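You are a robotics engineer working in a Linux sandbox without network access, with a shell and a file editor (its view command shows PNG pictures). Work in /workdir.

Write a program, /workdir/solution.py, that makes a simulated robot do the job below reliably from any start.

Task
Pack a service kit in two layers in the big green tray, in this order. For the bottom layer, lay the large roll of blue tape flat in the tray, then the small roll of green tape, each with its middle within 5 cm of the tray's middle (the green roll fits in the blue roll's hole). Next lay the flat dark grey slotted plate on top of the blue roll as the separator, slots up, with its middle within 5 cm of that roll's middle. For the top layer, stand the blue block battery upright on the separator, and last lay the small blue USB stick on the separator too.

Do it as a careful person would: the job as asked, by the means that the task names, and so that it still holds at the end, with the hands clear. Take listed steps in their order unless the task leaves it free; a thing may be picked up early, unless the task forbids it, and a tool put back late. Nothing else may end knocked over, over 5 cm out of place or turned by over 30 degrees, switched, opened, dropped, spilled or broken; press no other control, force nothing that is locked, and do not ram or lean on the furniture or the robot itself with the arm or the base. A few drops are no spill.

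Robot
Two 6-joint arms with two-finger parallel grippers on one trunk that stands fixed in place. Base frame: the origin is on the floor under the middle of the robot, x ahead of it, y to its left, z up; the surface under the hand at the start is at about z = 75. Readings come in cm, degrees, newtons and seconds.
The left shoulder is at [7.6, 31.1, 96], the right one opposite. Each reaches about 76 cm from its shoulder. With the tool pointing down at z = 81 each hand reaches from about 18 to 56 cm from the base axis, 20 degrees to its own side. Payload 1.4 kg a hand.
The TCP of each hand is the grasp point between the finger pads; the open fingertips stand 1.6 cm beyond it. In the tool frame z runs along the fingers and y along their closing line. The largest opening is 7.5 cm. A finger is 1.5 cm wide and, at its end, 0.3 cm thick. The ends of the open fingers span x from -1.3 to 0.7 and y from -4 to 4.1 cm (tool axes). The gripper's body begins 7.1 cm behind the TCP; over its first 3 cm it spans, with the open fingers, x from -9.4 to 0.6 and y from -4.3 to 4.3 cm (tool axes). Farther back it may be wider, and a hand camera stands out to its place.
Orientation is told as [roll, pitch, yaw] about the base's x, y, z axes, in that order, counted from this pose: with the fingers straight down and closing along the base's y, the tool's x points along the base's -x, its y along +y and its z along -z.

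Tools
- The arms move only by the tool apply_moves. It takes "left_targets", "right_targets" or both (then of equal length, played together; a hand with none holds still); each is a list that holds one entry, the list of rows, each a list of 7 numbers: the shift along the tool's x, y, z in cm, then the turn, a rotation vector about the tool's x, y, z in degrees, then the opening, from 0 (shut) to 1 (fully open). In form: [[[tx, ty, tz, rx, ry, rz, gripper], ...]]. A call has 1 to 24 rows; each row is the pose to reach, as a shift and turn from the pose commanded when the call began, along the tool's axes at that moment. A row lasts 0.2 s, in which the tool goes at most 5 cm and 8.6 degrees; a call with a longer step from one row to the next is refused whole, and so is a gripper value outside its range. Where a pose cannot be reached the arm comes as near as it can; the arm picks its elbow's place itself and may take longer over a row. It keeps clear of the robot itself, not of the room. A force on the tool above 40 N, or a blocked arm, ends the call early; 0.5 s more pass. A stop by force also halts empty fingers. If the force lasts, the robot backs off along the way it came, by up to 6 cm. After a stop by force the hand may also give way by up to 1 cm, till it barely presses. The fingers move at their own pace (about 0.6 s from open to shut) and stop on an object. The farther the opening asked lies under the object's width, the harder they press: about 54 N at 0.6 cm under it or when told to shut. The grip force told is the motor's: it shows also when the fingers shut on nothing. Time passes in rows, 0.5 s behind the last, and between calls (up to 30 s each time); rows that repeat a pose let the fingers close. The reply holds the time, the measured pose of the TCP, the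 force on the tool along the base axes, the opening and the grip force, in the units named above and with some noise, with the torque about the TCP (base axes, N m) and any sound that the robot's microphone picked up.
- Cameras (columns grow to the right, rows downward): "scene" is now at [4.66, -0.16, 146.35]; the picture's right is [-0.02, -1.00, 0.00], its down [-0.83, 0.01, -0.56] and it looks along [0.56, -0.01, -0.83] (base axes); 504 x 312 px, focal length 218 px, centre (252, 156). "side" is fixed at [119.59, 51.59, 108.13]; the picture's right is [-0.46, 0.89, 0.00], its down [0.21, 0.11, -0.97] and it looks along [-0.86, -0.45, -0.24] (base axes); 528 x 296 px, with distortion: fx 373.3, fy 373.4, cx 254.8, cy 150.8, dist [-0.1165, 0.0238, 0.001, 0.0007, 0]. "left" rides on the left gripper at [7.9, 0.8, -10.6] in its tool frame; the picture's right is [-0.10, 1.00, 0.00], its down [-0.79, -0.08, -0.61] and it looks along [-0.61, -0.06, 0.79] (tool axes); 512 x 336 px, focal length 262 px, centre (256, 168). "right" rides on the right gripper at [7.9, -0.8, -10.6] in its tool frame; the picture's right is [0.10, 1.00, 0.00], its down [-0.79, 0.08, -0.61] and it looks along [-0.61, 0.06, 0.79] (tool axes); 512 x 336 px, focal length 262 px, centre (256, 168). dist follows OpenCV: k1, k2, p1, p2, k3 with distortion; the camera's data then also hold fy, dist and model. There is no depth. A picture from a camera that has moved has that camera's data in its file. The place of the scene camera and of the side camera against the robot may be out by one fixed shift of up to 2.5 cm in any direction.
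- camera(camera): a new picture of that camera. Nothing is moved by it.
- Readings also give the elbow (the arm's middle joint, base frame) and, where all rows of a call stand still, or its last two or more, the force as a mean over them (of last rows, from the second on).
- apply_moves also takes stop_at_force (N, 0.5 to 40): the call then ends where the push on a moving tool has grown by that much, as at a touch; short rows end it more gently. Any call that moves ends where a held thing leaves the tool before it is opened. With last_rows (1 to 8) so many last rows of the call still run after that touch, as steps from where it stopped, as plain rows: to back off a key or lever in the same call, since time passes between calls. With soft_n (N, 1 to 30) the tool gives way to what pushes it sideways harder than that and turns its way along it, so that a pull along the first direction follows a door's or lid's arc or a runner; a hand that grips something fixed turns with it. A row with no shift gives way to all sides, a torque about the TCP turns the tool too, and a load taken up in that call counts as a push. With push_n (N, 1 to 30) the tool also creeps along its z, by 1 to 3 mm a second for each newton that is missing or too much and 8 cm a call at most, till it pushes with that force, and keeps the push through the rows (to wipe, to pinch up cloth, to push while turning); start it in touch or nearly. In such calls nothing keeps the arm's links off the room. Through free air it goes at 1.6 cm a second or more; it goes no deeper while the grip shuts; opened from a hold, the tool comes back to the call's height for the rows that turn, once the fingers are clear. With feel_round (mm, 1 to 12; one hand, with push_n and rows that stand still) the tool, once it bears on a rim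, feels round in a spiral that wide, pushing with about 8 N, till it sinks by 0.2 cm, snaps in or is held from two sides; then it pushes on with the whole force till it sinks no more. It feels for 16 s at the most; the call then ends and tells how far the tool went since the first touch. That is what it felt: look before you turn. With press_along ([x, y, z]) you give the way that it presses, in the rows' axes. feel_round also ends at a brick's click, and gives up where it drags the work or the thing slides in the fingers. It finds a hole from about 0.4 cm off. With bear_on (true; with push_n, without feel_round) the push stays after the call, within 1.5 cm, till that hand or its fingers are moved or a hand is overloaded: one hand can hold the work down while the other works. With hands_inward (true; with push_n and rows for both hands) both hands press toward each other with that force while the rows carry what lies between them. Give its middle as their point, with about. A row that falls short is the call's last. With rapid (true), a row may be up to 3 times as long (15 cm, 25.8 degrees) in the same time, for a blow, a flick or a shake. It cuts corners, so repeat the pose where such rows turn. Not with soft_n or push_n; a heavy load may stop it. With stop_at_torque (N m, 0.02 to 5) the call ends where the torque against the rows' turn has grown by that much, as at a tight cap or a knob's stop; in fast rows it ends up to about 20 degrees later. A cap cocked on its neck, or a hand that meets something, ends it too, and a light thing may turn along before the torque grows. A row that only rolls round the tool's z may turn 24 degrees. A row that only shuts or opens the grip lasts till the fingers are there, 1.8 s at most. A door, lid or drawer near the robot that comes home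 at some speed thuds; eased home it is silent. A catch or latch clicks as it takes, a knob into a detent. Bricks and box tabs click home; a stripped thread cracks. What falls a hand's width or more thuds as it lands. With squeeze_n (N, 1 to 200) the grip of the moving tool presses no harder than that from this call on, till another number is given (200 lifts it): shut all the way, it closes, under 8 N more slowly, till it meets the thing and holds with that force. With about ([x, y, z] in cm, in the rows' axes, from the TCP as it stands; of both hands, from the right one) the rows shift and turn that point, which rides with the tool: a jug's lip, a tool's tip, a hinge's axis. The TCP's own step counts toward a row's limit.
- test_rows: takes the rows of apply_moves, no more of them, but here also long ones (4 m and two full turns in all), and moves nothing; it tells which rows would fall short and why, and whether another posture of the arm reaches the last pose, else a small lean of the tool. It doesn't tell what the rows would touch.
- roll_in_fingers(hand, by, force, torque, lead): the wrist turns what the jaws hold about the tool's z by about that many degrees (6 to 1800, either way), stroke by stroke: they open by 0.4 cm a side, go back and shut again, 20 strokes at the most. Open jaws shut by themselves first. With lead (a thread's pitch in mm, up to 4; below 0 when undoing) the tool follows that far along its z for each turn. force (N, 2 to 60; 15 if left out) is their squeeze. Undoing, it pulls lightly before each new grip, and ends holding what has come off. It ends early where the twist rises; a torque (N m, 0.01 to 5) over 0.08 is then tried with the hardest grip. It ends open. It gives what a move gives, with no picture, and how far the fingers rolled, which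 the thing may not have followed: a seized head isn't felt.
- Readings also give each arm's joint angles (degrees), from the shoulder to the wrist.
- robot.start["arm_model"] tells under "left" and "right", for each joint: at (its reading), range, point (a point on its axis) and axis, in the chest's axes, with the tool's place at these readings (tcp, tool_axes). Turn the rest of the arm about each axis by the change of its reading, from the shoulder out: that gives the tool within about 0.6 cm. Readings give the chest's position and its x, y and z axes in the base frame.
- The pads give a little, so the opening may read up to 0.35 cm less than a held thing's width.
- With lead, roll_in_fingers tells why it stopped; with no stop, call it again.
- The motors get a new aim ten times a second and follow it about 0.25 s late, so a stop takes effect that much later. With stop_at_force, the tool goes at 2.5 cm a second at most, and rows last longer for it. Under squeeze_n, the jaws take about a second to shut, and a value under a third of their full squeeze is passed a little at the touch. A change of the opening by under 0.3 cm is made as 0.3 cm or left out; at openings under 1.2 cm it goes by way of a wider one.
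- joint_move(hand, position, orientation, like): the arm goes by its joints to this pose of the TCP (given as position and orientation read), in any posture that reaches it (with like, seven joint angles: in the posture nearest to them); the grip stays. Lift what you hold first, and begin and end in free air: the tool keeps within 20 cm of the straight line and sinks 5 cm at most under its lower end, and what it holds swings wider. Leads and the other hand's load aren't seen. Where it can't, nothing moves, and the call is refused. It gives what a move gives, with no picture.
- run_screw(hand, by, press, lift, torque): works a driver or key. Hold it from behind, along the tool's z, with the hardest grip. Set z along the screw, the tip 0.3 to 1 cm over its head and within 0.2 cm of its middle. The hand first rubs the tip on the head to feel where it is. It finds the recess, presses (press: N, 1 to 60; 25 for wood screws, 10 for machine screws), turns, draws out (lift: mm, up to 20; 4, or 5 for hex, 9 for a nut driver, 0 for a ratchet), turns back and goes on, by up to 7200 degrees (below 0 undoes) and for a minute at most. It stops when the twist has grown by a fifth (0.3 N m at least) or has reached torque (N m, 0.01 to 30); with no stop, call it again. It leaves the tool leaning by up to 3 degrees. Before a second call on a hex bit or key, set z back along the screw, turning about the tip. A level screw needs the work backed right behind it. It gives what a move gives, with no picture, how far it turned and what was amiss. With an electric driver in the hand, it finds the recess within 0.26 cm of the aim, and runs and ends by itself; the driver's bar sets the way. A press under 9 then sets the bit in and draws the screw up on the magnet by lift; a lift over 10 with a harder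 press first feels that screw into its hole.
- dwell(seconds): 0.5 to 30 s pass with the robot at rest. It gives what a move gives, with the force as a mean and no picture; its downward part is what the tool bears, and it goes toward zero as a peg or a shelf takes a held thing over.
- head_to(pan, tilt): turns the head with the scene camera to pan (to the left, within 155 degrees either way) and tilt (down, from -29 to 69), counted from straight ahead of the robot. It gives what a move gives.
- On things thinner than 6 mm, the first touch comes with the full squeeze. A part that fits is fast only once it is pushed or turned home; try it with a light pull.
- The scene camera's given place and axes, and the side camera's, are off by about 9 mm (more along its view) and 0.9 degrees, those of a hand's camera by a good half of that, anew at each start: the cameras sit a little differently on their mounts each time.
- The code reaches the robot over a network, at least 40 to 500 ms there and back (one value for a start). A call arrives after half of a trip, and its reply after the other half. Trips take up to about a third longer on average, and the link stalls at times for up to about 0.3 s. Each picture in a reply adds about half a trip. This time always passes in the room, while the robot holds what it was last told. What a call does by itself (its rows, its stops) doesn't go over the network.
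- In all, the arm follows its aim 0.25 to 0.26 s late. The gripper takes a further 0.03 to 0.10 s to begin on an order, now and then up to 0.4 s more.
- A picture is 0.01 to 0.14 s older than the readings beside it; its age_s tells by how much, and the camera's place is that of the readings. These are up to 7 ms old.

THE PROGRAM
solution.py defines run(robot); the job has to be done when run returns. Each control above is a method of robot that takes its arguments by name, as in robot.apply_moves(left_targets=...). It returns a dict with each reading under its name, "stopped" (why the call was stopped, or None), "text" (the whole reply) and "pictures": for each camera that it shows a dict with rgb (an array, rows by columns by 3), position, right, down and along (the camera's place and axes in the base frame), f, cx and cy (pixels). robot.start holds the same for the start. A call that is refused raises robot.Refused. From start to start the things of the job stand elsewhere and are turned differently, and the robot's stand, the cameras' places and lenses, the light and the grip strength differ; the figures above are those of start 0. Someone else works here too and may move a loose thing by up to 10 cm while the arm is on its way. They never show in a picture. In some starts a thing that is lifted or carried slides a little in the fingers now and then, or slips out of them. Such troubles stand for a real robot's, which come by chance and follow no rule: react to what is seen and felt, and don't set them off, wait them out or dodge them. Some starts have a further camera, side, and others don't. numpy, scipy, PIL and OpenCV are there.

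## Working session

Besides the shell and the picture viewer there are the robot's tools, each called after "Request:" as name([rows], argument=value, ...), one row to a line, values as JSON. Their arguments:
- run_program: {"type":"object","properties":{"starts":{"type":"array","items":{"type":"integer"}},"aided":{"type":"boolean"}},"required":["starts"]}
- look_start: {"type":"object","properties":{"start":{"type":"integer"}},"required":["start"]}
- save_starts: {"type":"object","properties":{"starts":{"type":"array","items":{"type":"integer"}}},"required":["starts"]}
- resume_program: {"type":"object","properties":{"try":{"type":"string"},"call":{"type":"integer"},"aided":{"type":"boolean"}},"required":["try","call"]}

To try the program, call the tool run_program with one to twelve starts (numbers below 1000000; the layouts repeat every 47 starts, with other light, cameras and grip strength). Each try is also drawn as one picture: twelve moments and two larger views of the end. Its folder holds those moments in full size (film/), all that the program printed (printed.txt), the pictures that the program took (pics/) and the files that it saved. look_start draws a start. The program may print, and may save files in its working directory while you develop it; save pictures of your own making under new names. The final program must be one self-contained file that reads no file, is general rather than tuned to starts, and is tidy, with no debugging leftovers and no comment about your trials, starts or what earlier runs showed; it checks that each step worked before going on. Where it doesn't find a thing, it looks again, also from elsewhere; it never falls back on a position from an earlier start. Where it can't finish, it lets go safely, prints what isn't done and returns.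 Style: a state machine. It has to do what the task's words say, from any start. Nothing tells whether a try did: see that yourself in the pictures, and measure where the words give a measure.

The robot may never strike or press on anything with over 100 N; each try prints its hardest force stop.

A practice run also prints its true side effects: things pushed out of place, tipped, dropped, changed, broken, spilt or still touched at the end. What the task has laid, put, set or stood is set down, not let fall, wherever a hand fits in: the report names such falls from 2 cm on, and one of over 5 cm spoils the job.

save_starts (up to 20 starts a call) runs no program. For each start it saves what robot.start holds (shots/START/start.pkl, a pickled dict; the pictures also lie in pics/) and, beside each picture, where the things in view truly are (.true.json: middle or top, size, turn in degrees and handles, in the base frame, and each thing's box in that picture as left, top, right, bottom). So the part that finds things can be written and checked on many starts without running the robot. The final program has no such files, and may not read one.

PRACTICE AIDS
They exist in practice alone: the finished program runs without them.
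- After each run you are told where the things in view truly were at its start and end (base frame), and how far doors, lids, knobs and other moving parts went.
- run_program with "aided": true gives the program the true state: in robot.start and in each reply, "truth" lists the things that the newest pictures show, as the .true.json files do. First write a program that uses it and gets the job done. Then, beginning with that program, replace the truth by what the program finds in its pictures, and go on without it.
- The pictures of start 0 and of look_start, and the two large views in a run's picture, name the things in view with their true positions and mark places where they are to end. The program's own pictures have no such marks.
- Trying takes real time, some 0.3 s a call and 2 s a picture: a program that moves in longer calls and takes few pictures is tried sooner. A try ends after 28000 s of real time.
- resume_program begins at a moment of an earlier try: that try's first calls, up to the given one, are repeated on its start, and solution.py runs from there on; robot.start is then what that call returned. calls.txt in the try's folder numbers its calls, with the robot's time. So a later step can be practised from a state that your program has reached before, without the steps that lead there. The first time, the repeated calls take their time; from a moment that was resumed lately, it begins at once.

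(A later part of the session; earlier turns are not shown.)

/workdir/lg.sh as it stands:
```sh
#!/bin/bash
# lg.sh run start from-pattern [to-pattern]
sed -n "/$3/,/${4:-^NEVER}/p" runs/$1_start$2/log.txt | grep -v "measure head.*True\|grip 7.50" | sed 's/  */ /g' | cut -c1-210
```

```bash
cd /workdir && F='SURVEY\|INSPECT\|RECOVER\|settle\|PLAN\|TUG\|GRASP'; ./lg.sh 022 127 'INSPECT battery' 'SET_DOWN' | grep -v "$F" | cut -c1-180; echo; ./lg.sh 022 129 'INSPECT slotted' 'SET_DOWN' | grep -v "$F" | cut -c1-180 | head -24; echo; ./lg.sh 022 141 'INSPECT slotted' 'SET_DOWN' | grep -v "$F" | cut -c1-180 | head -40
```

```text
[137] measure hand battery False none [ 72.32 -38.44 77.4 ]
[140] measure hand battery True 0.97/1.0/0.71/0 [ 54.56 -18.22 77.4 ] yaw -128 tilt 0 ERR [-0.04 0.08 -0. ] yaw -2 truetilt 0
[140] plan right cost 5.36 lean 20.00 w 1.70 open 5.50 skew 36.00 q [ 11.34 57.74 61.46 55.54 70.03 -75.64] [46.06 55.35 57.88 46.28 90.28 2.52] place [3. 1.75 2.9 ]
[144] confirm battery True 1.00/1.0/0.92/1 [ 54.46 -18.4 77.4 ] yaw -126 tilt 0 ERR [-0.14 -0.1 -0. ] yaw -0 truetilt 0
[147] grip 0.00 2.87
[147] PRINT battery, grasp: the fingers did not get hold of it
[148] grip 4.47 4.47
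[156] measure hand battery True 1.00/1.0/0.94/0 [ 54.47 -18.21 77.4 ] yaw -127 tilt 0 ERR [-0.13 0.09 0. ] yaw -1 truetilt 0
[156] plan right cost 5.96 lean 40.00 w 1.70 open 5.50 skew 36.00 q [ 5.54 57. 66.92 50.6 50.37 -81.02] [46.4 40.81 91.63 7.18 91.8 3.1 ] place [3. 1.75 2.9 ]
[160] confirm battery True 0.98/0.8/0.87/1 [ 54.52 -18.25 77.4 ] yaw -125 tilt 0 ERR [-0.08 0.05 -0. ] yaw 1 truetilt 0
[165] grip 0.00 2.82
[165] PRINT battery, grasp: the fingers did not get hold of it
[166] grip 4.42 4.42
[174] measure hand battery True 1.00/1.0/0.70/0 [ 54.65 -18.04 77.4 ] yaw -125 tilt 0 ERR [0.15 0.26 0. ] yaw 0 truetilt 0
[174] tug cost 6.52 [ 56.36 -17.25 76.78] [-4.76 -2.75 0. ] lean 30.00 [ 9.02 53.72 77.9 22.69 73.64 0.41]
[178] confirm battery True 0.97/1.0/0.83/0 [ 54.57 -18.1 77.4 ] yaw -125 tilt 0 ERR [ 0.07 0.2 -0. ] yaw -0 truetilt 0
[183] PRINT battery, tug: the right hand is held up
[190] measure hand battery True 0.95/1.0/0.70/0 [ 52.03 -18.82 77.4 ] yaw -128 tilt 0 ERR [0.13 0.28 0. ] yaw 1 truetilt 0
[190] plan right cost 3.58 lean 20.00 w 1.70 open 3.00 skew 0.00 q [ 11.95 46.64 83.26 34.46 77.04 -36.82] [45.91 55.77 57.34 46.84 90.47 3.46] place [3. 1.75 2.9 ]
[194] confirm battery True 1.00/1.0/0.96/0 [ 51.9 -19.07 77.4 ] yaw -129 tilt 0 ERR [-0. 0.03 0. ] yaw -0 truetilt 0
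[197] grip 0.00 1.66
[197] CARRY battery
[200] SET_DOWN battery

[106] measure hand slotted plate True 0.99/0.9/0.89/0 [ 38.19 -36.42 75.5 ] yaw -43 tilt 0 ERR [ 0.19 -0.02 -0. ] yaw -179 truetilt 0
[106] plan right cost 4.36 lean 25.00 w 4.80 open 6.70 skew 0.00 q [ -7.6 22.22 133.37 4.35 104.31 32.95] [ 36.95 64.37 48.53 45.11 79.32 -24.06] place [0. 0. 1.75]
[110] confirm slotted plate True 0.98/0.8/0.65/0 [ 38.06 -36.49 75.5 ] yaw -43 tilt 0 ERR [ 0.06 -0.09 0. ] yaw -179 truetilt 0
[120] touch [ 0.02 0.05 -0.08 -0.03 0.03 -0.07]
[121] grip 0.00 4.79
[121] CARRY slotted plate
[122] STOP stopped in row 7 (right hand): the held thing left the tool; the commanded pose is now the measured one [26.14, 42.65, 100.05] [37.59, -36.15, 83.0] 7.47 0.00
[122] PRINT slotted plate, carry: stopped in row 7 (right hand): the held thing left the tool; the commanded pose is now the measured one
[130] measure hand slotted plate True 1.00/0.8/0.76/0 [ 37.34 -36.17 75.5 ] yaw -43 tilt 0 ERR [ 0.04 0.13 -0. ] yaw -180 truetilt 0
[130] tug cost 5.51 [ 25.17 -39.16 76.98] [ 4.76 -2.75 0. ] lean 0.00 [-17.89 17.38 140.16 23.12 90.38 -36.78]
[134] confirm slotted plate True 1.00/0.3/0.37/0 [ 37.21 -36.24 75.5 ] yaw -43 tilt 0 ERR [-0.09 0.06 -0. ] yaw -180 truetilt 0
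[148] touch [ 0.95 2.61 -0.07 -0.56 0.24 -1.21]
[149] PRINT slotted plate, tug: the right arm does not follow its aim
[156] measure hand slotted plate True 1.00/1.0/0.91/0 [ 38.72 -36.99 75.5 ] yaw -40 tilt 0 ERR [ 0.12 -0.09 0. ] yaw -179 truetilt 0
[156] tug cost 5.26 [ 27.36 -39.53 76.98] [ 2.75 -4.76 0. ] lean 0.00 [-21.95 22.24 132.4 25.88 90.06 -9.82]
[160] confirm slotted plate True 1.00/0.6/0.57/0 [ 38.54 -37. 75.5 ] yaw -40 tilt 0 ERR [-0.06 -0.1 -0. ] yaw -179 truetilt 0
[176] touch [ 1.41 2.19 -0.04 -0.25 0.15 -0.33]
[177] PRINT slotted plate, tug: the right arm does not follow its aim
[184] measure hand slotted plate True 1.00/0.9/0.89/0 [ 38.83 -37.08 75.5 ] yaw -39 tilt 0 ERR [0.13 0.02 0. ] yaw -179 truetilt 0
[184] tug cost 5.36 [ 26.94 -40.75 76.98] [ 4.76 -2.75 0. ] lean 0.00 [-22.3 21.95 132.96 25.77 90.09 -24.99]
[188] confirm slotted plate True 1.00/0.6/0.46/0 [ 38.53 -37.17 75.5 ] yaw -39 tilt 0 ERR [-0.17 -0.07 -0. ] yaw -179 truetilt 0
[200] touch [ 0.24 0.44 0.25 -0.11 0.03 -0.32]
[201] PRINT slotted plate, tug: the right arm does not follow its aim
[208] measure hand slotted plate True 1.00/0.8/0.82/0 [ 39.93 -37.07 75.5 ] yaw -35 tilt 0 ERR [ 0.03 0.13 -0. ] yaw -179 truetilt 0

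[93] measure hand slotted plate True 1.00/0.9/0.91/1 [ 37.74 -22.49 75.5 ] yaw -83 tilt 0 ERR [ 0.14 -0.19 -0. ] yaw 179 truetilt 0
[93] plan right cost 5.33 lean 25.00 w 4.80 open 6.70 skew 0.00 q [ 7.62 28.49 120.85 29.9 65.8 -89.36] [ 50.93 63.38 50.15 43.79 102.26 25.33] place [-0. -0. 1.75]
[97] confirm slotted plate False none [ 37.74 -22.49 75.5 ] yaw -83 tilt 0 ERR [ 0.14 -0.19 -0. ] yaw 179 truetilt 0
[97] PRINT slotted plate, grasp: it is no longer where it was
[105] measure hand slotted plate True 1.00/1.0/0.86/0 [ 37.66 -22.41 75.5 ] yaw -83 tilt 0 ERR [ 0.06 -0.11 -0. ] yaw 179 truetilt 0
[105] tug cost 5.91 [ 27.15 -30.66 76.98] [2.75 4.76 0. ] lean 0.00 [ -1.11 18.42 138.53 22.8 90.93 0.2 ]
[109] confirm slotted plate True 0.98/0.4/0.57/0 [ 37.67 -22.59 75.5 ] yaw -83 tilt 0 ERR [ 0.07 -0.29 -0. ] yaw 179 truetilt 0
[121] touch [ 0.15 0.07 -0.17 0.1 -0.02 -0.32]
[122] PRINT slotted plate, tug: the right arm does not follow its aim
[129] measure hand slotted plate True 1.00/0.9/0.89/0 [ 37.75 -22.14 75.5 ] yaw -83 tilt 0 ERR [ 0.05 -0.04 0. ] yaw 180 truetilt 0
[129] tug cost 5.86 [ 27.2 -30.35 76.98] [2.75 4.76 0. ] lean 0.00 [ 2.27 18.17 138.75 22.74 91.16 -11.12]
[133] confirm slotted plate True 1.00/0.4/0.42/0 [ 37.61 -22.31 75.5 ] yaw -84 tilt 0 ERR [-0.09 -0.21 0. ] yaw 179 truetilt 0
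[147] touch [-0.06 -0.31 0.12 0.05 -0.01 -0.33]
[148] PRINT slotted plate, tug: the right arm does not follow its aim
[155] measure hand slotted plate True 1.00/0.9/0.91/0 [ 37.94 -21.58 75.5 ] yaw -85 tilt 0 ERR [0.04 0.12 0. ] yaw -180 truetilt 0
[155] tug cost 5.83 [ 27.24 -29.54 76.98] [2.75 4.76 0. ] lean 0.00 [ 6.7 17.69 139.33 22.67 91.14 -22.45]
[159] confirm slotted plate True none [ 37.94 -21.58 75.5 ] yaw -85 tilt 0 ERR [0.04 0.12 0. ] yaw -180 truetilt 0
[171] touch [-0.14 -0.02 -0.04 0.03 -0.01 -0.37]
[179] measure hand slotted plate True 1.00/1.0/0.82/0 [ 38.35 -20.75 75.5 ] yaw -88 tilt 0 ERR [ 0.05 0.05 -0. ] yaw -180 truetilt 0
[179] tug cost 5.83 [ 28.58 -28.18 76.98] [0. 5.5 0. ] lean 0.00 [ -0.14 19.7 136.41 23.59 91.03 29.54]
[183] confirm slotted plate True 0.97/0.9/0.83/0 [ 38.23 -21. 75.5 ] yaw -88 tilt 0 ERR [-0.07 -0.2 -0. ] yaw -180 truetilt 0
[196] touch [ 0.2 0.18 -0.33 0.01 -0.02 -0.35]
[197] PRINT slotted plate, tug: the right arm does not follow its aim
[204] measure hand slotted plate True 0.99/0.9/0.89/0 [ 38.31 -20.38 75.5 ] yaw -89 tilt 0 ERR [0.01 0.22 0. ] yaw -180 truetilt 0
[204] tug cost 5.73 [ 28.41 -27.59 76.98] [0. 5.5 0. ] lean 0.00 [ 6.15 20.55 134.95 24.28 91.36 5.21]
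[208] confirm slotted plate True 0.99/0.5/0.57/0 [ 38.2 -20.67 75.5 ] yaw -89 tilt 0 ERR [-0.1 -0.07 0. ] yaw 180 truetilt 0
[221] touch [-0.01 0.16 -0.21 0.02 -0. -0.39]
[222] PRINT slotted plate, tug: the right arm does not follow its aim
[229] measure hand slotted plate True 1.00/0.9/0.87/0 [ 38.39 -19.96 75.5 ] yaw 89 tilt 0 ERR [ 0.09 0.04 -0. ] yaw 0 truetilt 0
[229] plan right cost 4.72 lean 25.00 w 4.80 open 6.70 skew 0.00 q [ 11.91 28.39 121.2 24.09 66.74 -75.17] [ 50.96 63.29 50.38 43.57 102.55 26.52] place [-0. -0. 1.75]
[233] confirm slotted plate False none [ 38.39 -19.96 75.5 ] yaw 89 tilt 0 ERR [ 0.09 0.04 -0. ] yaw 0 truetilt 0
[233] PRINT slotted plate, grasp: it is no longer where it was
[241] measure hand slotted plate True 0.97/1.0/0.82/0 [ 38.35 -20.01 75.5 ] yaw 89 tilt 0 ERR [ 0.05 -0.01 -0. ] yaw 0 truetilt 0
[241] tug cost 5.67 [ 28.29 -26.87 76.98] [0. 5.5 0. ] lean 0.00 [ 10.04 20.43 135.25 23.98 91.04 -6.33]
[245] confirm slotted plate True 1.00/0.4/0.44/0 [ 38.2 -19.99 75.5 ] yaw 89 tilt 0 ERR [-0.1 0.01 0. ] yaw 0 truetilt 0
[258] touch [ 0.17 0.05 -0.04 0.08 0.03 -0.34]
[259] PRINT slotted plate, tug: the right arm does not follow its aim
[266] measure hand slotted plate True 1.00/0.9/0.91/0 [ 38.39 -19.02 75.5 ] yaw 86 tilt 0 ERR [-0.01 0.18 0. ] yaw 0 truetilt 0
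[266] tug cost 5.67 [ 28.1 -25.39 76.98] [0. 5.5 0. ] lean 0.00 [ 16.04 20.19 135.44 24.07 91.27 -16.91]
[270] confirm slotted plate True 0.99/0.6/0.41/0 [ 38.25 -19.21 75.5 ] yaw 86 tilt 0 ERR [-0.15 -0.01 -0. ] yaw 0 truetilt 0
```

View /workdir/runs/022_start141/film.png

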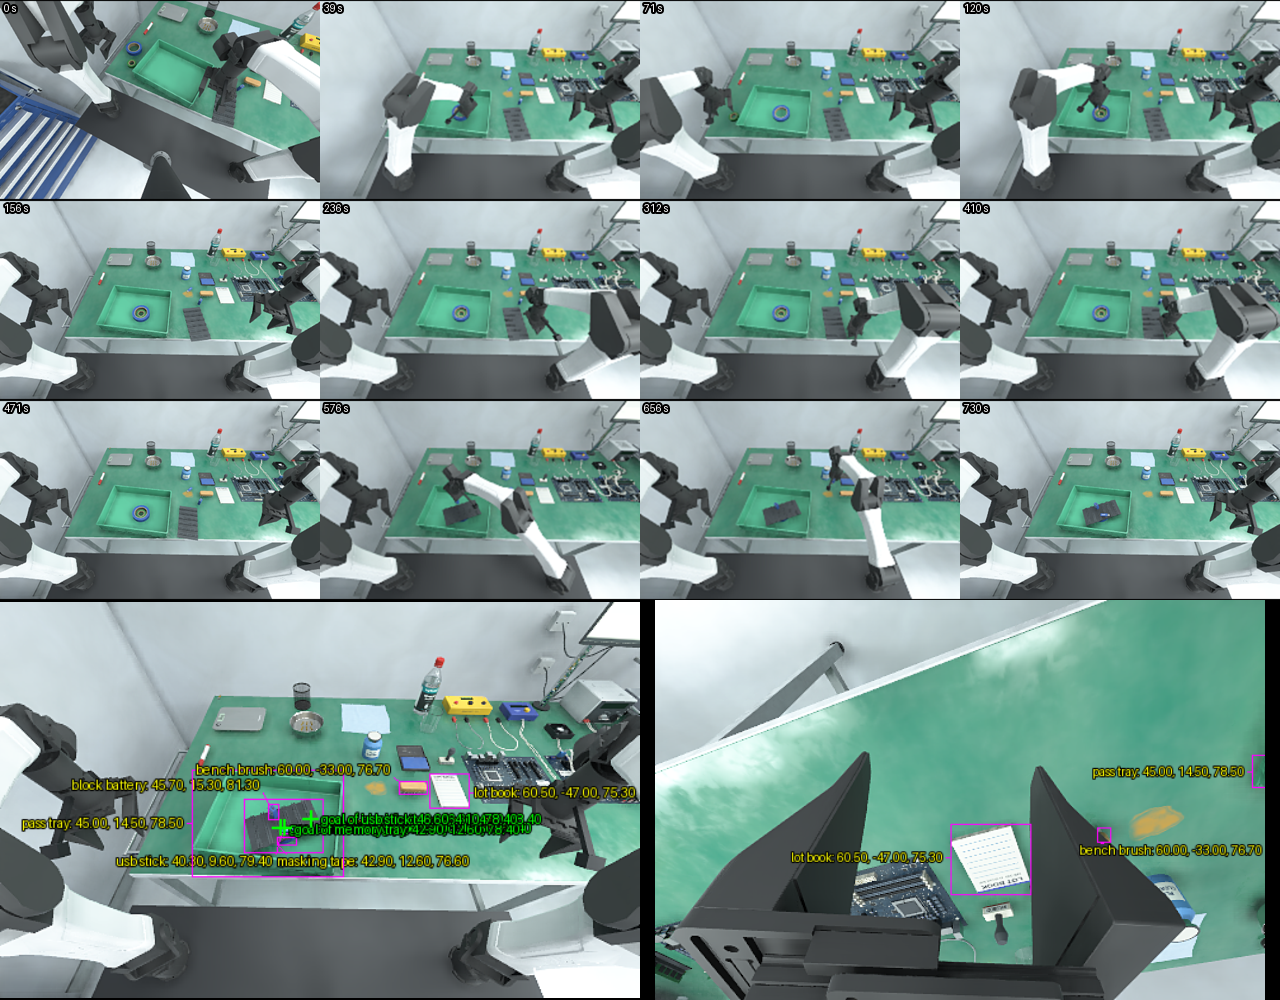

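```bash
cd /workdir && wc -l src/*.py && cat src/g_job.py
```

```text
  177 src/a_geometry.py
  179 src/b_vision.py
  341 src/c_shapes.py
  294 src/d_search.py
  203 src/e_arm.py
  135 src/f_plan.py
  307 src/g_job.py
   76 src/z_dev.py
 1712 total


# -------------------------------------------------------------------------------- state machine

MOST_ATTEMPTS = 14  # for each thing
AWKWARD = 5  # the cost of a move from which on other ways are weighed
CRAMPED = 11  # and from which on the tray has to give way
NUMERICAL_TROUBLES = ValueError, IndexError, cv2.error  # what a picture without anything to go by may cause


class State(Enum):
    SURVEY = auto()
    INSPECT = auto()
    PLAN = auto()
    MAKE_ROOM = auto()
    TUG = auto()
    GRASP = auto()
    CARRY = auto()
    SET_DOWN = auto()
    VERIFY = auto()
    RECOVER = auto()
    FINISH = auto()
    DONE = auto()


class Job:
    """Each state is a method of the same name that returns the next state or raises a Setback."""

    def __init__(self, robot):
        self.robot = robot
        self.arms = [Arm(robot, side) for side in MIRROR]
        self.head = Head(robot, self.arms)
        self.bench = Bench()
        self.arm, self.thing = self.arms[0], self.bench.kit[0]
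        self.spots = []  # poses at which the thing is still to be looked for
        self.moves = []  # the move under way, and those to fall back on with the thing in hand
        self.stroke = None  # the tug under way
        self.held = None  # the thing's pose in the tool frame while it is gripped

    def run(self):
        state = State.SURVEY
        while state is not State.DONE:
            try:
                state = getattr(self, state.name.lower())()
            except (Setback, self.robot.Refused, *NUMERICAL_TROUBLES) as trouble:
                print(f"{self.thing.name}, {state.name.lower()}: {trouble}")
                state = State.DONE if state is State.FINISH else State.RECOVER
        for thing in self.bench.kit:
            if not thing.packed:
                print(f"Not done: the {thing.name} is not packed.")

    def survey(self):
        """With the arms aside, check the tray and what is in it, and find likely places of the next thing."""
        bench = self.bench
        self.thing.attempts += 1
        if self.thing.attempts > MOST_ATTEMPTS + 3 * self.thing.packed:
            return State.FINISH
        self.park(*self.arms)
        view = self.find_tray()
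        for thing in [bench.plate] if bench.plate.packed else [bench.blue, bench.green, bench.plate]:
            pose = bench.search(view, thing, *((thing.pose, 14, STRICT) if thing.packed else (*WORK_AREA, LENIENT)))
            if pose is not None and (not thing.packed or apart(pose, thing.pose) > 2.5):
                thing.pose, thing.packed = pose, False
        bench.note_clutter(view)
        for thing in bench.kit:
            thing.packed = thing.packed and bench.in_place(thing)
            if not thing.packed:
                self.thing, self.spots = thing, bench.spots(view, thing)
                return State.INSPECT
        return State.FINISH

    def inspect(self):
        """Measure the thing from close by at the next likely place."""
        if len(self.spots) == 0:
            self.thing.attempts += 3
            raise Setback("it is not to be found")
        bench, thing, spot, self.spots = self.bench, self.thing, self.spots[0], self.spots[1:]
        self.take_arm(self.arm_for(spot))
        view = self.look_at(spot)
        if not bench.locate(view, thing, spot, 15):
            searched = np.where(bench.in_sight(view, thing, self.spots), 12, 1.5 + thing.shape.half.max())
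            thing.pose, self.spots = None, self.spots[apart(self.spots, spot) > searched]
            return State.INSPECT
        if apart(thing.pose, spot) > 4 and not bench.locate(self.look_at(thing.pose), thing, thing.pose, 4):
            return State.INSPECT
        if not self.head.aligned:
            self.align_head()
        bench.overview.hide(thing.corners(0.5))
        thing.packed = bench.in_place(thing)
        return State.SURVEY if thing.packed else State.PLAN

    def plan(self):
        """Choose the arm and its move; a thing that is awkward to grip on the bench is freed first."""
        bench, thing = self.bench, self.thing
        choice = plan_move(bench, self.arm, thing)
        if not choice or choice.cost > AWKWARD:
            choice = cheapest(*(plan_move(bench, arm, thing) for arm in self.arms))
        on_bench = bench.floor(thing, thing.pose[None, :3, 3])[0] == BENCH
        if not choice or choice.cost > AWKWARD and on_bench and not thing.set_down:
            choice = cheapest(choice, *(plan_tug(bench, self.arm, thing, way) for way in circle(12)))
        by_tray = on_bench and bench.tray.distance(thing.corners()).min() < 6
        if (not choice or choice.cost > CRAMPED) and by_tray and not bench.tray.tried:
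            self.stroke = plan_room(bench, self.arm, thing)
            if self.stroke:
                return State.MAKE_ROOM
        if not choice:
            thing.set_down = bench.in_place(replace(thing, set_down=True))  # if it has slipped into its place, it stays
            raise Setback("there is no way to get at it")
        if isinstance(choice, Stroke):
            self.stroke = choice
            return State.TUG
        self.moves = [choice, choice, replace(choice, place=thing.pose, base=None)]
        if choice.arm is not self.arm:
            self.take_arm(choice.arm)
            bench.locate(self.look_at(thing.pose), copy(thing), thing.pose, 4)
        return State.GRASP

    def make_room(self):
        """Take the tray by its wall and slide it a little. This is done once at most."""
        arm, stroke = self.arm, self.stroke
        arm.opening = TRAY.opening
        arm.travel(shift(z=3) @ stroke.start, self.bench.safe_height)
        arm.settle(stroke.start, tolerance=0.25)
        self.bench.tray.tried.append(stroke.start)
        arm.grip(0)
        if abs(arm.width - TRAY.wall) > 0.55:
            raise Setback("the fingers did not get hold of the tray")
        arm.haul(stroke.drag[:3, 3], step=0.4)
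        arm.trace([arm.reading], pace=1.0)
        arm.grip(TRAY.opening)
        return State.SURVEY

    def tug(self):
        """Drag a thing that is hard to grip where it lies."""
        arm, thing, stroke = self.arm, self.thing, self.stroke
        thing.tried.append(stroke.start)
        planned, arm.opening = thing.pose, 0.0
        self.hover(shift(z=3) @ stroke.start)
        start = shift(*(thing.pose - planned)[:3, 3]) @ stroke.start
        arm.settle(shift(z=1) @ start, tolerance=0.2)
        if arm.touch_down(start) > 1:
            raise Setback("the fingers do not get down to it")
        arm.trace([shift(z=-0.1) @ stroke.drag @ arm.aim], pace=0.6)
        thing.pose = stroke.drag @ thing.pose
        return State.SURVEY

    def grasp(self):
        arm, thing, grip = self.arm, self.thing, self.moves[0].grip
        thing.tried.append(thing.pose @ grip.approach)
        arm.opening = grip.opening
        self.hover(shift(z=grip.depth + 1.8) @ thing.pose @ grip.approach)
        goal = thing.pose @ grip.approach
        arm.settle(shift(z=grip.depth + 0.7) @ goal, tolerance=0.25)
        if thing.shape.thin:
            arm.settle(shift(z=0.5) @ goal, tolerance=0.2)
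            arm.touch_down(goal, beyond=0.0 if self.bench.plate in self.bench.under(thing) else 1.2)
        else:
            arm.settle(goal, tolerance=0.2)
        arm.grip(0)
        if abs(arm.width - grip.width) > 0.9:
            raise Setback("the fingers did not get hold of it")
        self.held = inverse(shift(z=arm.tool[2, 3] - goal[2, 3]) @ thing.pose @ grip.hold) @ thing.pose
        thing.pose, thing.handled = None, True
        for later in self.bench.kit[self.bench.kit.index(thing):]:
            later.set_down = False
        return State.CARRY

    def carry(self):
        above = shift(z=self.rim_height() + 2.8) @ self.moves[0].goal @ inverse(self.held)
        self.arm.travel(above, self.bench.safe_height, apply(self.held, self.thing.shape.hull))
        return State.SET_DOWN

    def set_down(self):
        for above, base_in_view in ((1.2, True), (0.6, False)):
            goal = self.sight_place(base_in_view)
            self.arm.settle(shift(z=self.rim_height() + above) @ goal)
        if abs(self.arm.touch_down(goal)) > 1.1:
            raise Setback("it does not come to rest at the height of its place")
        self.let_go()
        return State.VERIFY

    def verify(self):
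        """Look whether the thing lies as it should, and whether the others of its layer still do."""
        bench, thing = self.bench, self.thing
        view = self.look_at(thing.pose)
        layer = bench.kit[:2] if thing in bench.kit[:2] else bench.kit[2:]
        for other in layer:
            if other is thing or other.packed and self.moves[0].base:
                before = other.pose
                found = bench.locate(view, other, before, 8)
                other.packed = found and apart(other.pose, before) < 1.2 and bench.in_place(other)
        if self.moves[0].base and not thing.packed:
            raise Setback("it is not seen to lie as it should")
        return State.SURVEY

    def recover(self):
        """Go on with a thing that is still in hand; else let go or note where it fell, and begin anew."""
        bench, arm, thing = self.bench, self.arm, self.thing
        if self.held is None:
            if arm.opening == 0 and arm.width > 0.15:
                arm.grip(arm.width + thing.shape.release)
            return State.SURVEY
        arm.pause()
        if arm.width < 0.6:
            thing.pose, self.held = bench.below(thing, arm.tool @ self.held), None
            return State.SURVEY
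        self.moves = self.moves[1:]
        if self.moves:
            return State.CARRY
        try:
            arm.touch_down(bench.below(thing, arm.tool @ self.held) @ inverse(self.held))
        finally:
            self.let_go()
        return State.SURVEY

    def finish(self):
        self.park(*self.arms)
        return State.DONE

    def arm_for(self, pose):
        """The arm at work if a place is in easy reach of it, else the nearer one."""
        return min(self.arms, key=lambda arm: (max(length(pose[:3, 3] - arm.base), 60), arm is not self.arm))

    def park(self, *arms):
        for arm in arms:
            if length((arm.tool - arm.rest)[:3, 3]) > 4:
                arm.travel(arm.rest, self.bench.safe_height)

    def take_arm(self, arm):
        self.arm = arm
        self.park(*(other for other in self.arms if other is not arm))

    def look_at(self, pose):
        """A view of the thing at some pose, from another side with each attempt."""
        arm, swing = self.arm, (0, 45, -45)[self.thing.attempts % 3]
        arm.travel(plan_look(self.bench, arm, self.thing, pose, swing), self.bench.safe_height)
        if arm.opening < FULL_OPENING:
            arm.grip(FULL_OPENING)
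        return arm.view()

    def hover(self, tool):
        """Go to a pose just over the thing and measure it once more from there."""
        self.arm.travel(tool, self.bench.safe_height)
        if not self.bench.confirm(self.arm.view(), self.thing):
            raise Setback("it is no longer where it was")

    def rim_height(self):
        """How far the held thing has to be let down inside another."""
        return 2 * BLUE_ROLL.half[2] if self.thing is self.bench.green and self.moves[0].base else 0.0

    def sight_place(self, base_in_view):
        """Measure how the thing sits in the hand and where its base is; gives the tool's goal."""
        bench, arm, shape, move = self.bench, self.arm, self.thing.shape, self.moves[0]
        view = arm.view()
        if arm.width < 0.6:
            raise Setback("it has slipped out")
        expected = arm.tool @ self.held
        trials = [(expected, GRIPPED, 0)] + [(shift(z=-0.7 * steps) @ expected, SLID, 0.1) for steps in range(5)]
        found = best_fit(view, shape, trials, IN_HAND, calibrate=False)
        if found:
            self.held = inverse(arm.tool) @ found.pose
        view.hide(apply(arm.tool @ self.held, shape.hull), 4)
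        if move.base and self.thing not in (bench.blue, bench.plate):
            before = move.base.pose
            bench.hide_walls(view, before)
            found = bench.locate(view, move.base, before, 12)
            if base_in_view and not found or apart(move.base.pose, before) > 2.5:
                raise Setback(f"the {move.base.name} is not where it was")
        room_for_finger = 0.42 * np.sign(self.held[1, 3]) * (self.rim_height() > 0)
        return move.goal @ inverse(self.held) @ shift(y=room_for_finger)

    def let_go(self):
        arm, thing = self.arm, self.thing
        thing.pose, thing.set_down, self.held = arm.tool @ self.held, True, None
        if thing is self.bench.stick:  # the fingertips are level with its underside and would catch as they open
            arm.haul(0.3 * Z, step=0.25)
        arm.grip(arm.width + thing.shape.release)
        clear = arm.raised(arm.tool, arm.outline(arm.width), thing.corners()[:, 2].max() + 1.5)
        arm.trace([shift(*(clear - arm.tool)[:3, 3]) @ arm.aim], pace=1.0)

    def find_tray(self):
        """Gives a view from the head with the tray in it. What is packed goes along if it has moved."""
        bench, before = self.bench, self.bench.tray.pose
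        for pan in (0, 20, -20):
            view = self.head.view(pan)
            if bench.locate(view, bench.tray, WORK_AREA[0] if before is None else before, 40, count=12):
                break
        else:
            raise Setback("the tray is not to be seen")
        for thing in bench.known():
            if thing.packed and apart(carried := bench.tray.pose @ inverse(before) @ thing.pose, thing.pose) > 1:
                thing.pose = carried
        return view

    def align_head(self):
        """Correct the head camera's place by the thing that a hand's camera has just measured."""
        seen = copy(self.thing)
        if seen.shape.large and self.bench.locate(self.head.view(), seen, seen.pose, 6):
            error = (self.thing.pose - seen.pose)[:3, 3] * [1, 1, 0]
            self.head.align(error)
            self.bench.overview.camera = shift(*error) @ self.bench.overview.camera
            for thing in self.bench.known(self.thing):
                thing.pose = thing.pose if thing.packed else shift(*error) @ thing.pose


def run(robot):
    Job(robot).run()
```

```bash
cd /workdir && cat src/f_plan.py
```

```text
# ------------------------------------------------------------------------------------- planning

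@dataclass
class Move:
    arm: Arm
    grip: Grips
    place: np.ndarray  # where the thing goes, in its base's frame if it has one
    base: Thing
    cost: float

    @property
    def goal(self):
        return self.base.pose @ self.place if self.base else self.place


@dataclass
class Stroke:
    start: np.ndarray  # the tool's pose
    drag: np.ndarray  # the shift that it makes from there
    cost: float


def cheapest(*choices):
    return min(filter(None, choices), key=lambda choice: choice.cost, default=None)


def tool_costs(bench, arm, tools, openings, thing, *supports):
    """How awkward each tool pose is; infinite where it's out of reach or the hand would bump.

    The hand may touch the thing, and the fingertips also its supports.
    """
    slack = np.minimum(arm.slack(tools), arm.slack(shift(z=9) @ tools) + 1.2)
    costs, fine = np.full(len(tools), np.inf), slack > 0.5
    tools, outline = tools[fine], arm.outline(np.broadcast_to(openings, fine.shape)[fine])
    points, tips = apply(tools, outline), outline[..., 2] > -3
    room = np.minimum(bench.distance(points, thing), points[..., 2] - BENCH - 0.5)
    room[tips] = bench.distance(points[tips], thing, *supports)
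    sure = (room - 0.05 * length(outline)).min(1)
    cramped = np.where(room.min(1) > 0.25, np.maximum(1.7 - sure, 0) ** 2 + 8 * np.maximum(0.4 - sure, 0), np.inf)
    wrist = abs(arm.joints(tools)[0][:, 4:] - [90, 0])
    strained = np.maximum(1.5 - slack[fine], 0) + (wrist / 150 + np.maximum(wrist - [30, 75], 0) ** 2 / 400).sum(1)
    line_of_sight = apply(tools, np.linspace(arm.mount[:3, 3], FINGERTIP * Z, 14))
    blind = (bench.distance(line_of_sight, thing, *supports) < 0.2).any(1)
    costs[fine] = cramped + strained + 1.5 * blind + np.sqrt(bench.in_clutter(points).sum(1))
    return costs


def repeat_costs(thing, tools):
    """Costs that keep tool poses from being tried on a thing over and over."""
    return sum(1.5 * (abs(tools - tried) < [0.25, 0.25, 0.25, 2.5]).all((1, 2)) for tried in thing.tried)


def best_pairing(bench, arm, thing, grips, places, place_costs, base):
    """The handiest of all moves that some grips and places make, or None."""
    grips = grips[(tilt(places[:1, None] @ grips.hold) > 112).any(0)][:250]
    grip, place = grid(np.arange(len(grips.cost)), np.arange(len(places))).astype(int)
    tools = places[place] @ grips.hold[grip]
    costs = grips.cost[grip] + np.broadcast_to(place_costs, len(places))[place]
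    chosen = np.argsort(costs + 3 * np.maximum(1.5 - arm.slack(tools), 0))[:3000]
    grip, place = grip[chosen], place[chosen]
    openings = np.minimum(grips[grip].width + thing.shape.release, FULL_OPENING)
    costs = costs[chosen] + tool_costs(bench, arm, tools[chosen], openings, thing, base, bench.green)
    if not np.isfinite(costs).any():
        return None
    best = costs.argmin()
    frame = base.pose if base else np.eye(4)
    return Move(arm, grips[grip[best]], inverse(frame) @ places[place[best]], base, costs[best])


def plan_move(bench, arm, thing):
    """The handiest move into the kit, or to a spare place if that saves much trouble, or None."""
    grips = thing.shape.grips(thing.pose)
    tools = thing.pose @ grips.approach
    grips.cost += tool_costs(bench, arm, tools, grips.opening, thing, *bench.under(thing)) + repeat_costs(thing, tools)
    grips = grips[np.argsort(grips.cost)[:np.isfinite(grips.cost).sum()]]
    grips = grips[np.sort(np.unique(grips.hold.round(2), axis=0, return_index=True)[1])]
    move = best_pairing(bench, arm, thing, grips, *bench.places(thing), thing.base)
    for attitude, detour in zip(thing.shape.stopovers, np.array([4, 8, 8]) + 6 * thing.set_down):
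        if not move or move.cost > grips.cost[0] + detour:
            places, costs = bench.spare_places(arm, thing, attitude)
            move = cheapest(move, best_pairing(bench, arm, thing, grips, places, costs + detour, None))
    return move


def plan_tug(bench, arm, thing, way):
    """The handiest stroke in which the shut fingertips drag a thing one way, or None.

    Its cost includes that of the move which is possible afterwards.
    """
    aside, lean, roll = grid(np.arange(-45, 46, 15), np.arange(0, 66, 5), np.arange(-90, 91, 30))
    hands = hand_pose(bearing(thing.pose[:3, 3] - arm.base) + aside, lean) @ turn(Z, roll) @ shift(z=-FINGERTIP)
    solid = apply(thing.pose, thing.shape.solid)
    ray = solid[length(solid - arm.base).argmin()] - np.outer(np.arange(0, 25, 0.2), way)
    x, y, _ = ray[(thing.distance(ray + np.arange(-10, 10, 0.5)[:, None, None] * Z).min(0) > 0.9).argmax()]
    starts = shift(x, y, thing.corners()[:, 2].min() + 0.5) @ hands
    drags = shift(*np.outer(way, np.linspace(0, 5.5, 4)))
    costs = np.max([tool_costs(bench, arm, drag @ starts, 0.0, thing) for drag in drags], 0) / 2
    costs += repeat_costs(thing, starts) + lean / 100
    moved = replace(thing, pose=drags[-1] @ thing.pose)
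    outline = apply(moved.pose, thing.shape.hull)
    if not np.isfinite(costs).any() or bench.distance(outline, thing).min() < 0.5:
        return None
    later = plan_move(bench, arm, moved)
    costs += later.cost if later else length(moved.pose[:3, 3] - arm.base) / 5
    costs += np.ptp(outline[:, 2]) + 2 * bench.in_clutter(outline + Z).any()
    return Stroke(starts[costs.argmin()], drags[-1], costs.min())


def plan_room(bench, arm, thing):
    """The handiest stroke that slides the tray 3 cm away from a thing beside it, or None."""
    tray = bench.tray.pose
    away = 3 * unit((tray - thing.pose)[:3, 3] * [1, 1, 0])
    grips = TRAY.grips(tray)
    starts, drag = tray @ grips.approach, shift(*away)
    costs = grips.cost + tool_costs(bench, arm, starts, grips.opening, None)
    costs += abs(np.cross((starts - tray)[:, :3, 3], away)[:, 2]) / 12
    costs[arm.slack(drag @ starts) < 1] = np.inf
    return Stroke(starts[costs.argmin()], drag, costs.min()) if np.isfinite(costs).any() else None


def plan_look(bench, arm, thing, pose, swing=0.0):
    """A tool pose from which the hand's camera has a free view of a thing at some pose."""
    target = pose[:3, 3]
    aside, lean, higher = grid(np.arange(-90, 91, 15), np.arange(-10, 46, 5), (0, 3, 6))
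    turns = hand_pose(bearing(target - arm.base) + aside, lean)
    rays = turns[:, :3, :3] @ unit(np.array([-0.42, 0, 1]))
    eyes = target + rays / rays[:, 2:] * (17 + 0.9 * thing.shape.half.max() + higher[:, None])
    tools = shift(*(eyes - turns[:, :3, :3] @ arm.mount[:3, 3]).T) @ turns
    points = apply(tools, arm.outline(FULL_OPENING))
    too_low = np.maximum(bench.safe_height + 1.5 - points[..., 2].min(1), 2 - bench.distance(points).min(1))
    costs = (abs(aside - swing) / 45 + abs(lean - 10) / 15 + higher / 4 + 8 * bench.hidden(thing, pose, eyes)
             + 20 * np.maximum(too_low, 0) + 20 * np.maximum(0.8 - arm.slack(tools), 0))
    return arm.raised(tools[costs.argmin()], arm.outline(FULL_OPENING), bench.safe_height)
```

```bash
cd /workdir && cat src/e_arm.py
```

```text
# ------------------------------------------------------------------------------------ the robot

class Setback(Exception):
    """A step did not work out."""


class Arm:
    """One arm with its gripper and camera.

    Poses that go in and out are true ones. The readings differ from them by offsets of the
    joints, which the camera's pictures reveal bit by bit.
    """

    def __init__(self, robot, side):
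        self.robot, self.side, self.base = robot, side, ARM_BASE[side]
        mirror = MIRROR[side]
        self.rest = shift(26, -42 * mirror, 100) @ hand_pose(-25 * mirror, 0)
        self.calibration = Calibration(spread=[0.3, 0.3, 0.5, 2.2, 1.2, 2.2, 0.15],
                                       drift=[0, 0, 0, 0.35, 0.45, 0.1, 0.3])
        self.zeroed = jacobian(side, shift(42, -30 * mirror, 85) @ DOWN)[3:]
        mount = shift(7.95, -0.79 * mirror, -10.63) @ turn(Z, 90 - 5.6 * mirror) @ turn(X, -37.75)
        self.note(robot.start)
        self.aim, self.opening = self.reading, FULL_OPENING
        view = View(robot.start["pictures"][side], mount, Calibration([0.4, 0.4, 0.4, 0.5, 0.5, 0.5]))
        self.mount = fit(view, Fingers(self.width), np.eye(4), np.zeros(6)).camera
        self.gains = white_balance(robot.start["pictures"][side])
        self.camera_body = np.vstack([np.linspace([1, 0, -12], [7, 0, -11], 6),
                                      apply(self.mount, box_points([1.2, 1.2, 1.2], (3, 3, 3)) - Z)])

    def note(self, reply):
        self.reading = shift(*reply[f"{self.side}_position"])
        self.reading[:3, :3] = Rotation.from_euler("xyz", reply[f"{self.side}_orientation"], degrees=True).as_matrix()
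        self.reading = self.reading @ DOWN
        self.width = reply[f"{self.side}_grip_width"]
        self.elbow = np.array(reply[f"{self.side}_elbow"])

    def offsets(self):
        """The joints' offsets, and the shift with which the readings are right ahead of the arm."""
        joints, sag = np.split(self.calibration.errors, [6])
        return joints, shift(*(sag * Z - self.zeroed @ joints))

    @property
    def tool(self):
        joints, moved = self.offsets()
        return moved @ tool_at(self.side, joints_for(self.side, self.reading)[0] + joints)

    def joints(self, tools):
        """Joint readings for true tool poses, and the reach that is left over."""
        offsets, moved = self.offsets()
        joints, reach = joints_for(self.side, inverse(moved) @ tools)
        return joints - offsets, reach

    def slack(self, tools):
        """Roughly how far tool poses lie inside what the arm can reach."""
        joints, reach = self.joints(tools)
        to_limit = np.minimum(joints - JOINT_RANGE[:, 0], JOINT_RANGE[:, 1] - joints).min(-1)
        return np.minimum(reach, to_limit / 4)

    def check_reach(self, tool):
        if self.slack(tool) < -0.4:
            raise Setback(f"the {self.side} arm does not reach there")

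    def outline(self, opening):
        """Points on fingers, gripper and camera in the tool frame, for one opening or a stack."""
        line = np.vstack([np.linspace(*ends, 4) for rim in (FINGER_FRONT, FINGER_BACK) for ends in zip(rim, rim[1:])])
        fingers = [finger_points(line, opening, sign) for sign in (-1, 1)]
        rigid = np.vstack([GRIPPER_BODY, self.camera_body])
        return np.concatenate(fingers + [np.broadcast_to(rigid, np.shape(opening) + rigid.shape)], -2)

    def pause(self):
        """Wait till the arm has stopped swaying."""
        self.note(self.robot.dwell(seconds=0.8))

    def view(self):
        self.pause()
        tool = self.tool
        effect = np.c_[jacobian(self.side, self.reading), np.eye(6)[:, 5]]
        effect[3:, :6] -= self.zeroed
        picture = self.robot.camera(camera=self.side)["pictures"][self.side]
        view = View(picture, tool @ self.mount, self.calibration, effect, tool[:3, 3])
        view.rgb *= self.gains
        for sign in (-1, 1):
            view.hide(apply(tool, finger_points(np.vstack([FINGER_FRONT, FINGER_BACK]), self.width, sign)))
        view.hide(apply(tool, box_points([5, 6, 0.5]) + [-4.4, 0, -7.1]))
        return view

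    def follow(self, aims):
        """Send poses, given as the readings count them, as rows."""
        for first in range(0, len(aims), 24):
            part = aims[first:first + 24]
            steps = [difference(np.eye(4), inverse(self.aim) @ aim) for aim in part]
            rows = [[*step[3:].tolist(), *step[:3].tolist(), float(self.opening / FULL_OPENING)] for step in steps]
            reply = self.robot.apply_moves(**{f"{self.side}_targets": [rows]})
            self.note(reply)
            self.aim = self.reading if reply["stopped"] or "out of reach" in reply["text"] else part[-1]
            miss = difference(self.reading, part[-1])
            if reply["stopped"] or length(miss[:3]) > 10 or length(miss[3:]) > 4.5:
                raise Setback(reply["stopped"] or f"the {self.side} arm does not follow its aim")

    def trace(self, aims, pace):
        """Go along a path of aims, starting and ending gently, by up to pace cm a row."""
        aims = np.concatenate([self.aim[None], aims])
        steps = np.array([difference(*pair) for pair in zip(aims, aims[1:])])
        rows = np.cumsum(np.r_[0, np.maximum(length(steps[:, 3:]), length(steps[:, :3]) / 2) / pace + 1e-6])
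        progress = np.sin(np.linspace(0, np.pi / 2, 2 + int(rows[-1] * np.pi / 2))[1:]) ** 2
        marks = np.interp(progress * rows[-1], rows, np.arange(len(aims))) - 1e-9
        self.follow([nudge(steps[int(k)] * (k % 1), aims[int(k), :3, 3]) @ aims[int(k)] for k in marks] + [aims[-1]])

    def glide(self, tools, pace=2.0):
        """Go straight to a pose, or through a stack of poses."""
        self.trace(tool_at(self.side, self.joints(tools.reshape(-1, 4, 4))[0]), pace)

    def raised(self, tools, points, height):
        """Tool poses lifted till some points of theirs are at a height, and drawn in to stay in reach."""
        tools = shift(z=np.maximum(height - apply(tools, points)[..., 2].min(-1), 0)) @ tools
        inward = unit((self.base - tools[..., :3, 3]) * [1, 1, 0])
        return shift(*(inward.T * 1.1 * np.maximum(1 - self.joints(tools)[1], 0))) @ tools

    def travel(self, goal, height, cargo=np.empty((0, 3))):
        """Rise, swing over by the joints with hand and cargo above a height, and go down to a pose."""
        self.check_reach(goal)
        points = np.vstack([self.outline(self.width), cargo])
        rise, drop = (self.raised(end, points, height - np.array([7, 5, 2.5, 0])) for end in (self.tool, goal))
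        if rise[-1, 2, 3] > self.tool[2, 3] + 0.5:
            self.glide(rise[rise[:, 2, 3] > self.tool[2, 3] + 0.5])
        way = tool_at(self.side, np.linspace(*self.joints(np.array([rise[-1], drop[-1]]))[0], 16) + self.offsets()[0])
        self.glide(self.raised(self.offsets()[1] @ way[1:], points, height), pace=3.8)
        if drop[-1, 2, 3] > goal[2, 3]:
            self.glide(np.array([*drop[drop[:, 2, 3] > goal[2, 3] + 0.5][::-1], goal]))

    def settle(self, goal, tolerance=0.12):
        """Bring the tool to a pose nearby by aiming beyond it as far as the soft joints fall short."""
        self.check_reach(goal)
        for attempt in range(5):
            miss = difference(self.tool, goal)
            if length(miss[3:] * [1, 1, 0.6]) < tolerance and length(miss[:3]) < 1.2:
                break
            aim = nudge(miss * (0.8 if attempt else 1), self.aim[:3, 3]) @ self.aim
            beyond = aim[:3, 3] - self.reading[:3, 3] - miss[3:]
            self.trace((shift(*(np.clip(beyond, -1.8, 1.8) - beyond)) @ aim)[None], pace=1.0)
        if length((goal - self.tool)[:3, 3] * [1, 1, 0.7]) > 0.9:
            raise Setback(f"the {self.side} hand is held up")

    def touch_down(self, goal, beyond=1.2):
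        """Lower the tool along the vertical through a pose till it bears on something; tells how far above it.

        It has to stall for longer than a sticking joint would make it.
        """
        heights = [self.tool[2, 3] - goal[2, 3]]
        while heights[-1] > -beyond:
            aside = np.clip(0.4 * (goal - self.tool)[:2, 3], -0.08, 0.08)
            self.follow([shift(*aside, -0.2) @ self.aim])
            heights.append(self.tool[2, 3] - goal[2, 3])
            patience = 5 if heights[-1] < min(heights[0] - 0.15, 0.8) else 9
            if len(heights) > patience and heights[-patience - 1] - heights[-1] < 0.03 * patience:
                break
        return heights[-1]

    def haul(self, way, step):
        """Lead the aim on step by step till the tool has gone some way against friction."""
        start = self.reading
        for _ in range(20):
            self.follow([shift(*unit(way) * part) @ self.aim for part in (step / 2, step)])
            if (self.reading - start)[:3, 3] @ unit(way) > length(way) - 0.75 * step:
                break

    def grip(self, opening):
        self.opening = min(opening, FULL_OPENING)
        self.follow([self.aim] * 4)


class Head:
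    def __init__(self, robot, arms):
        self.robot, self.arms = robot, arms
        self.calibration = Calibration([0.7, 0.7, 0.7, 1.5, 1.5, 1.5])
        self.gains = white_balance(robot.start["pictures"]["scene"])
        self.pan, self.aligned = None, False

    def align(self, error):
        """Shift the camera by its last unknown error, and keep it there."""
        errors = self.calibration.errors + np.r_[0, 0, 0, error]
        self.calibration = Calibration(np.full(6, 0.01))
        self.calibration.errors, self.aligned = errors, True

    def view(self, pan=0):
        if pan != self.pan:
            self.robot.head_to(pan=pan, tilt=54)
            self.pan = pan
        picture = self.robot.camera(camera="scene")["pictures"]["scene"]
        camera = np.eye(4)
        camera[:3] = np.transpose([picture[key] for key in ("right", "down", "along", "position")])
        view = View(picture, nudge(self.calibration.errors, camera[:3, 3]) @ camera, self.calibration)
        view.rgb *= self.gains
        for arm in self.arms:
            wrist = apply(arm.tool, [[-FINGER_OFFSET, 0, -8], [-FINGER_OFFSET, 0, -HAND_LINK - WRIST_LINK]])
            joints = np.vstack([wrist, arm.elbow, arm.base])
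            for link in zip(joints, joints[1:]):
                view.hide(np.vstack([end + box_points([3, 3, 3]) for end in link]))
            for part in np.split(apply(arm.tool, arm.outline(arm.width)), [-len(arm.camera_body)]):
                view.hide(part)
        return view
```

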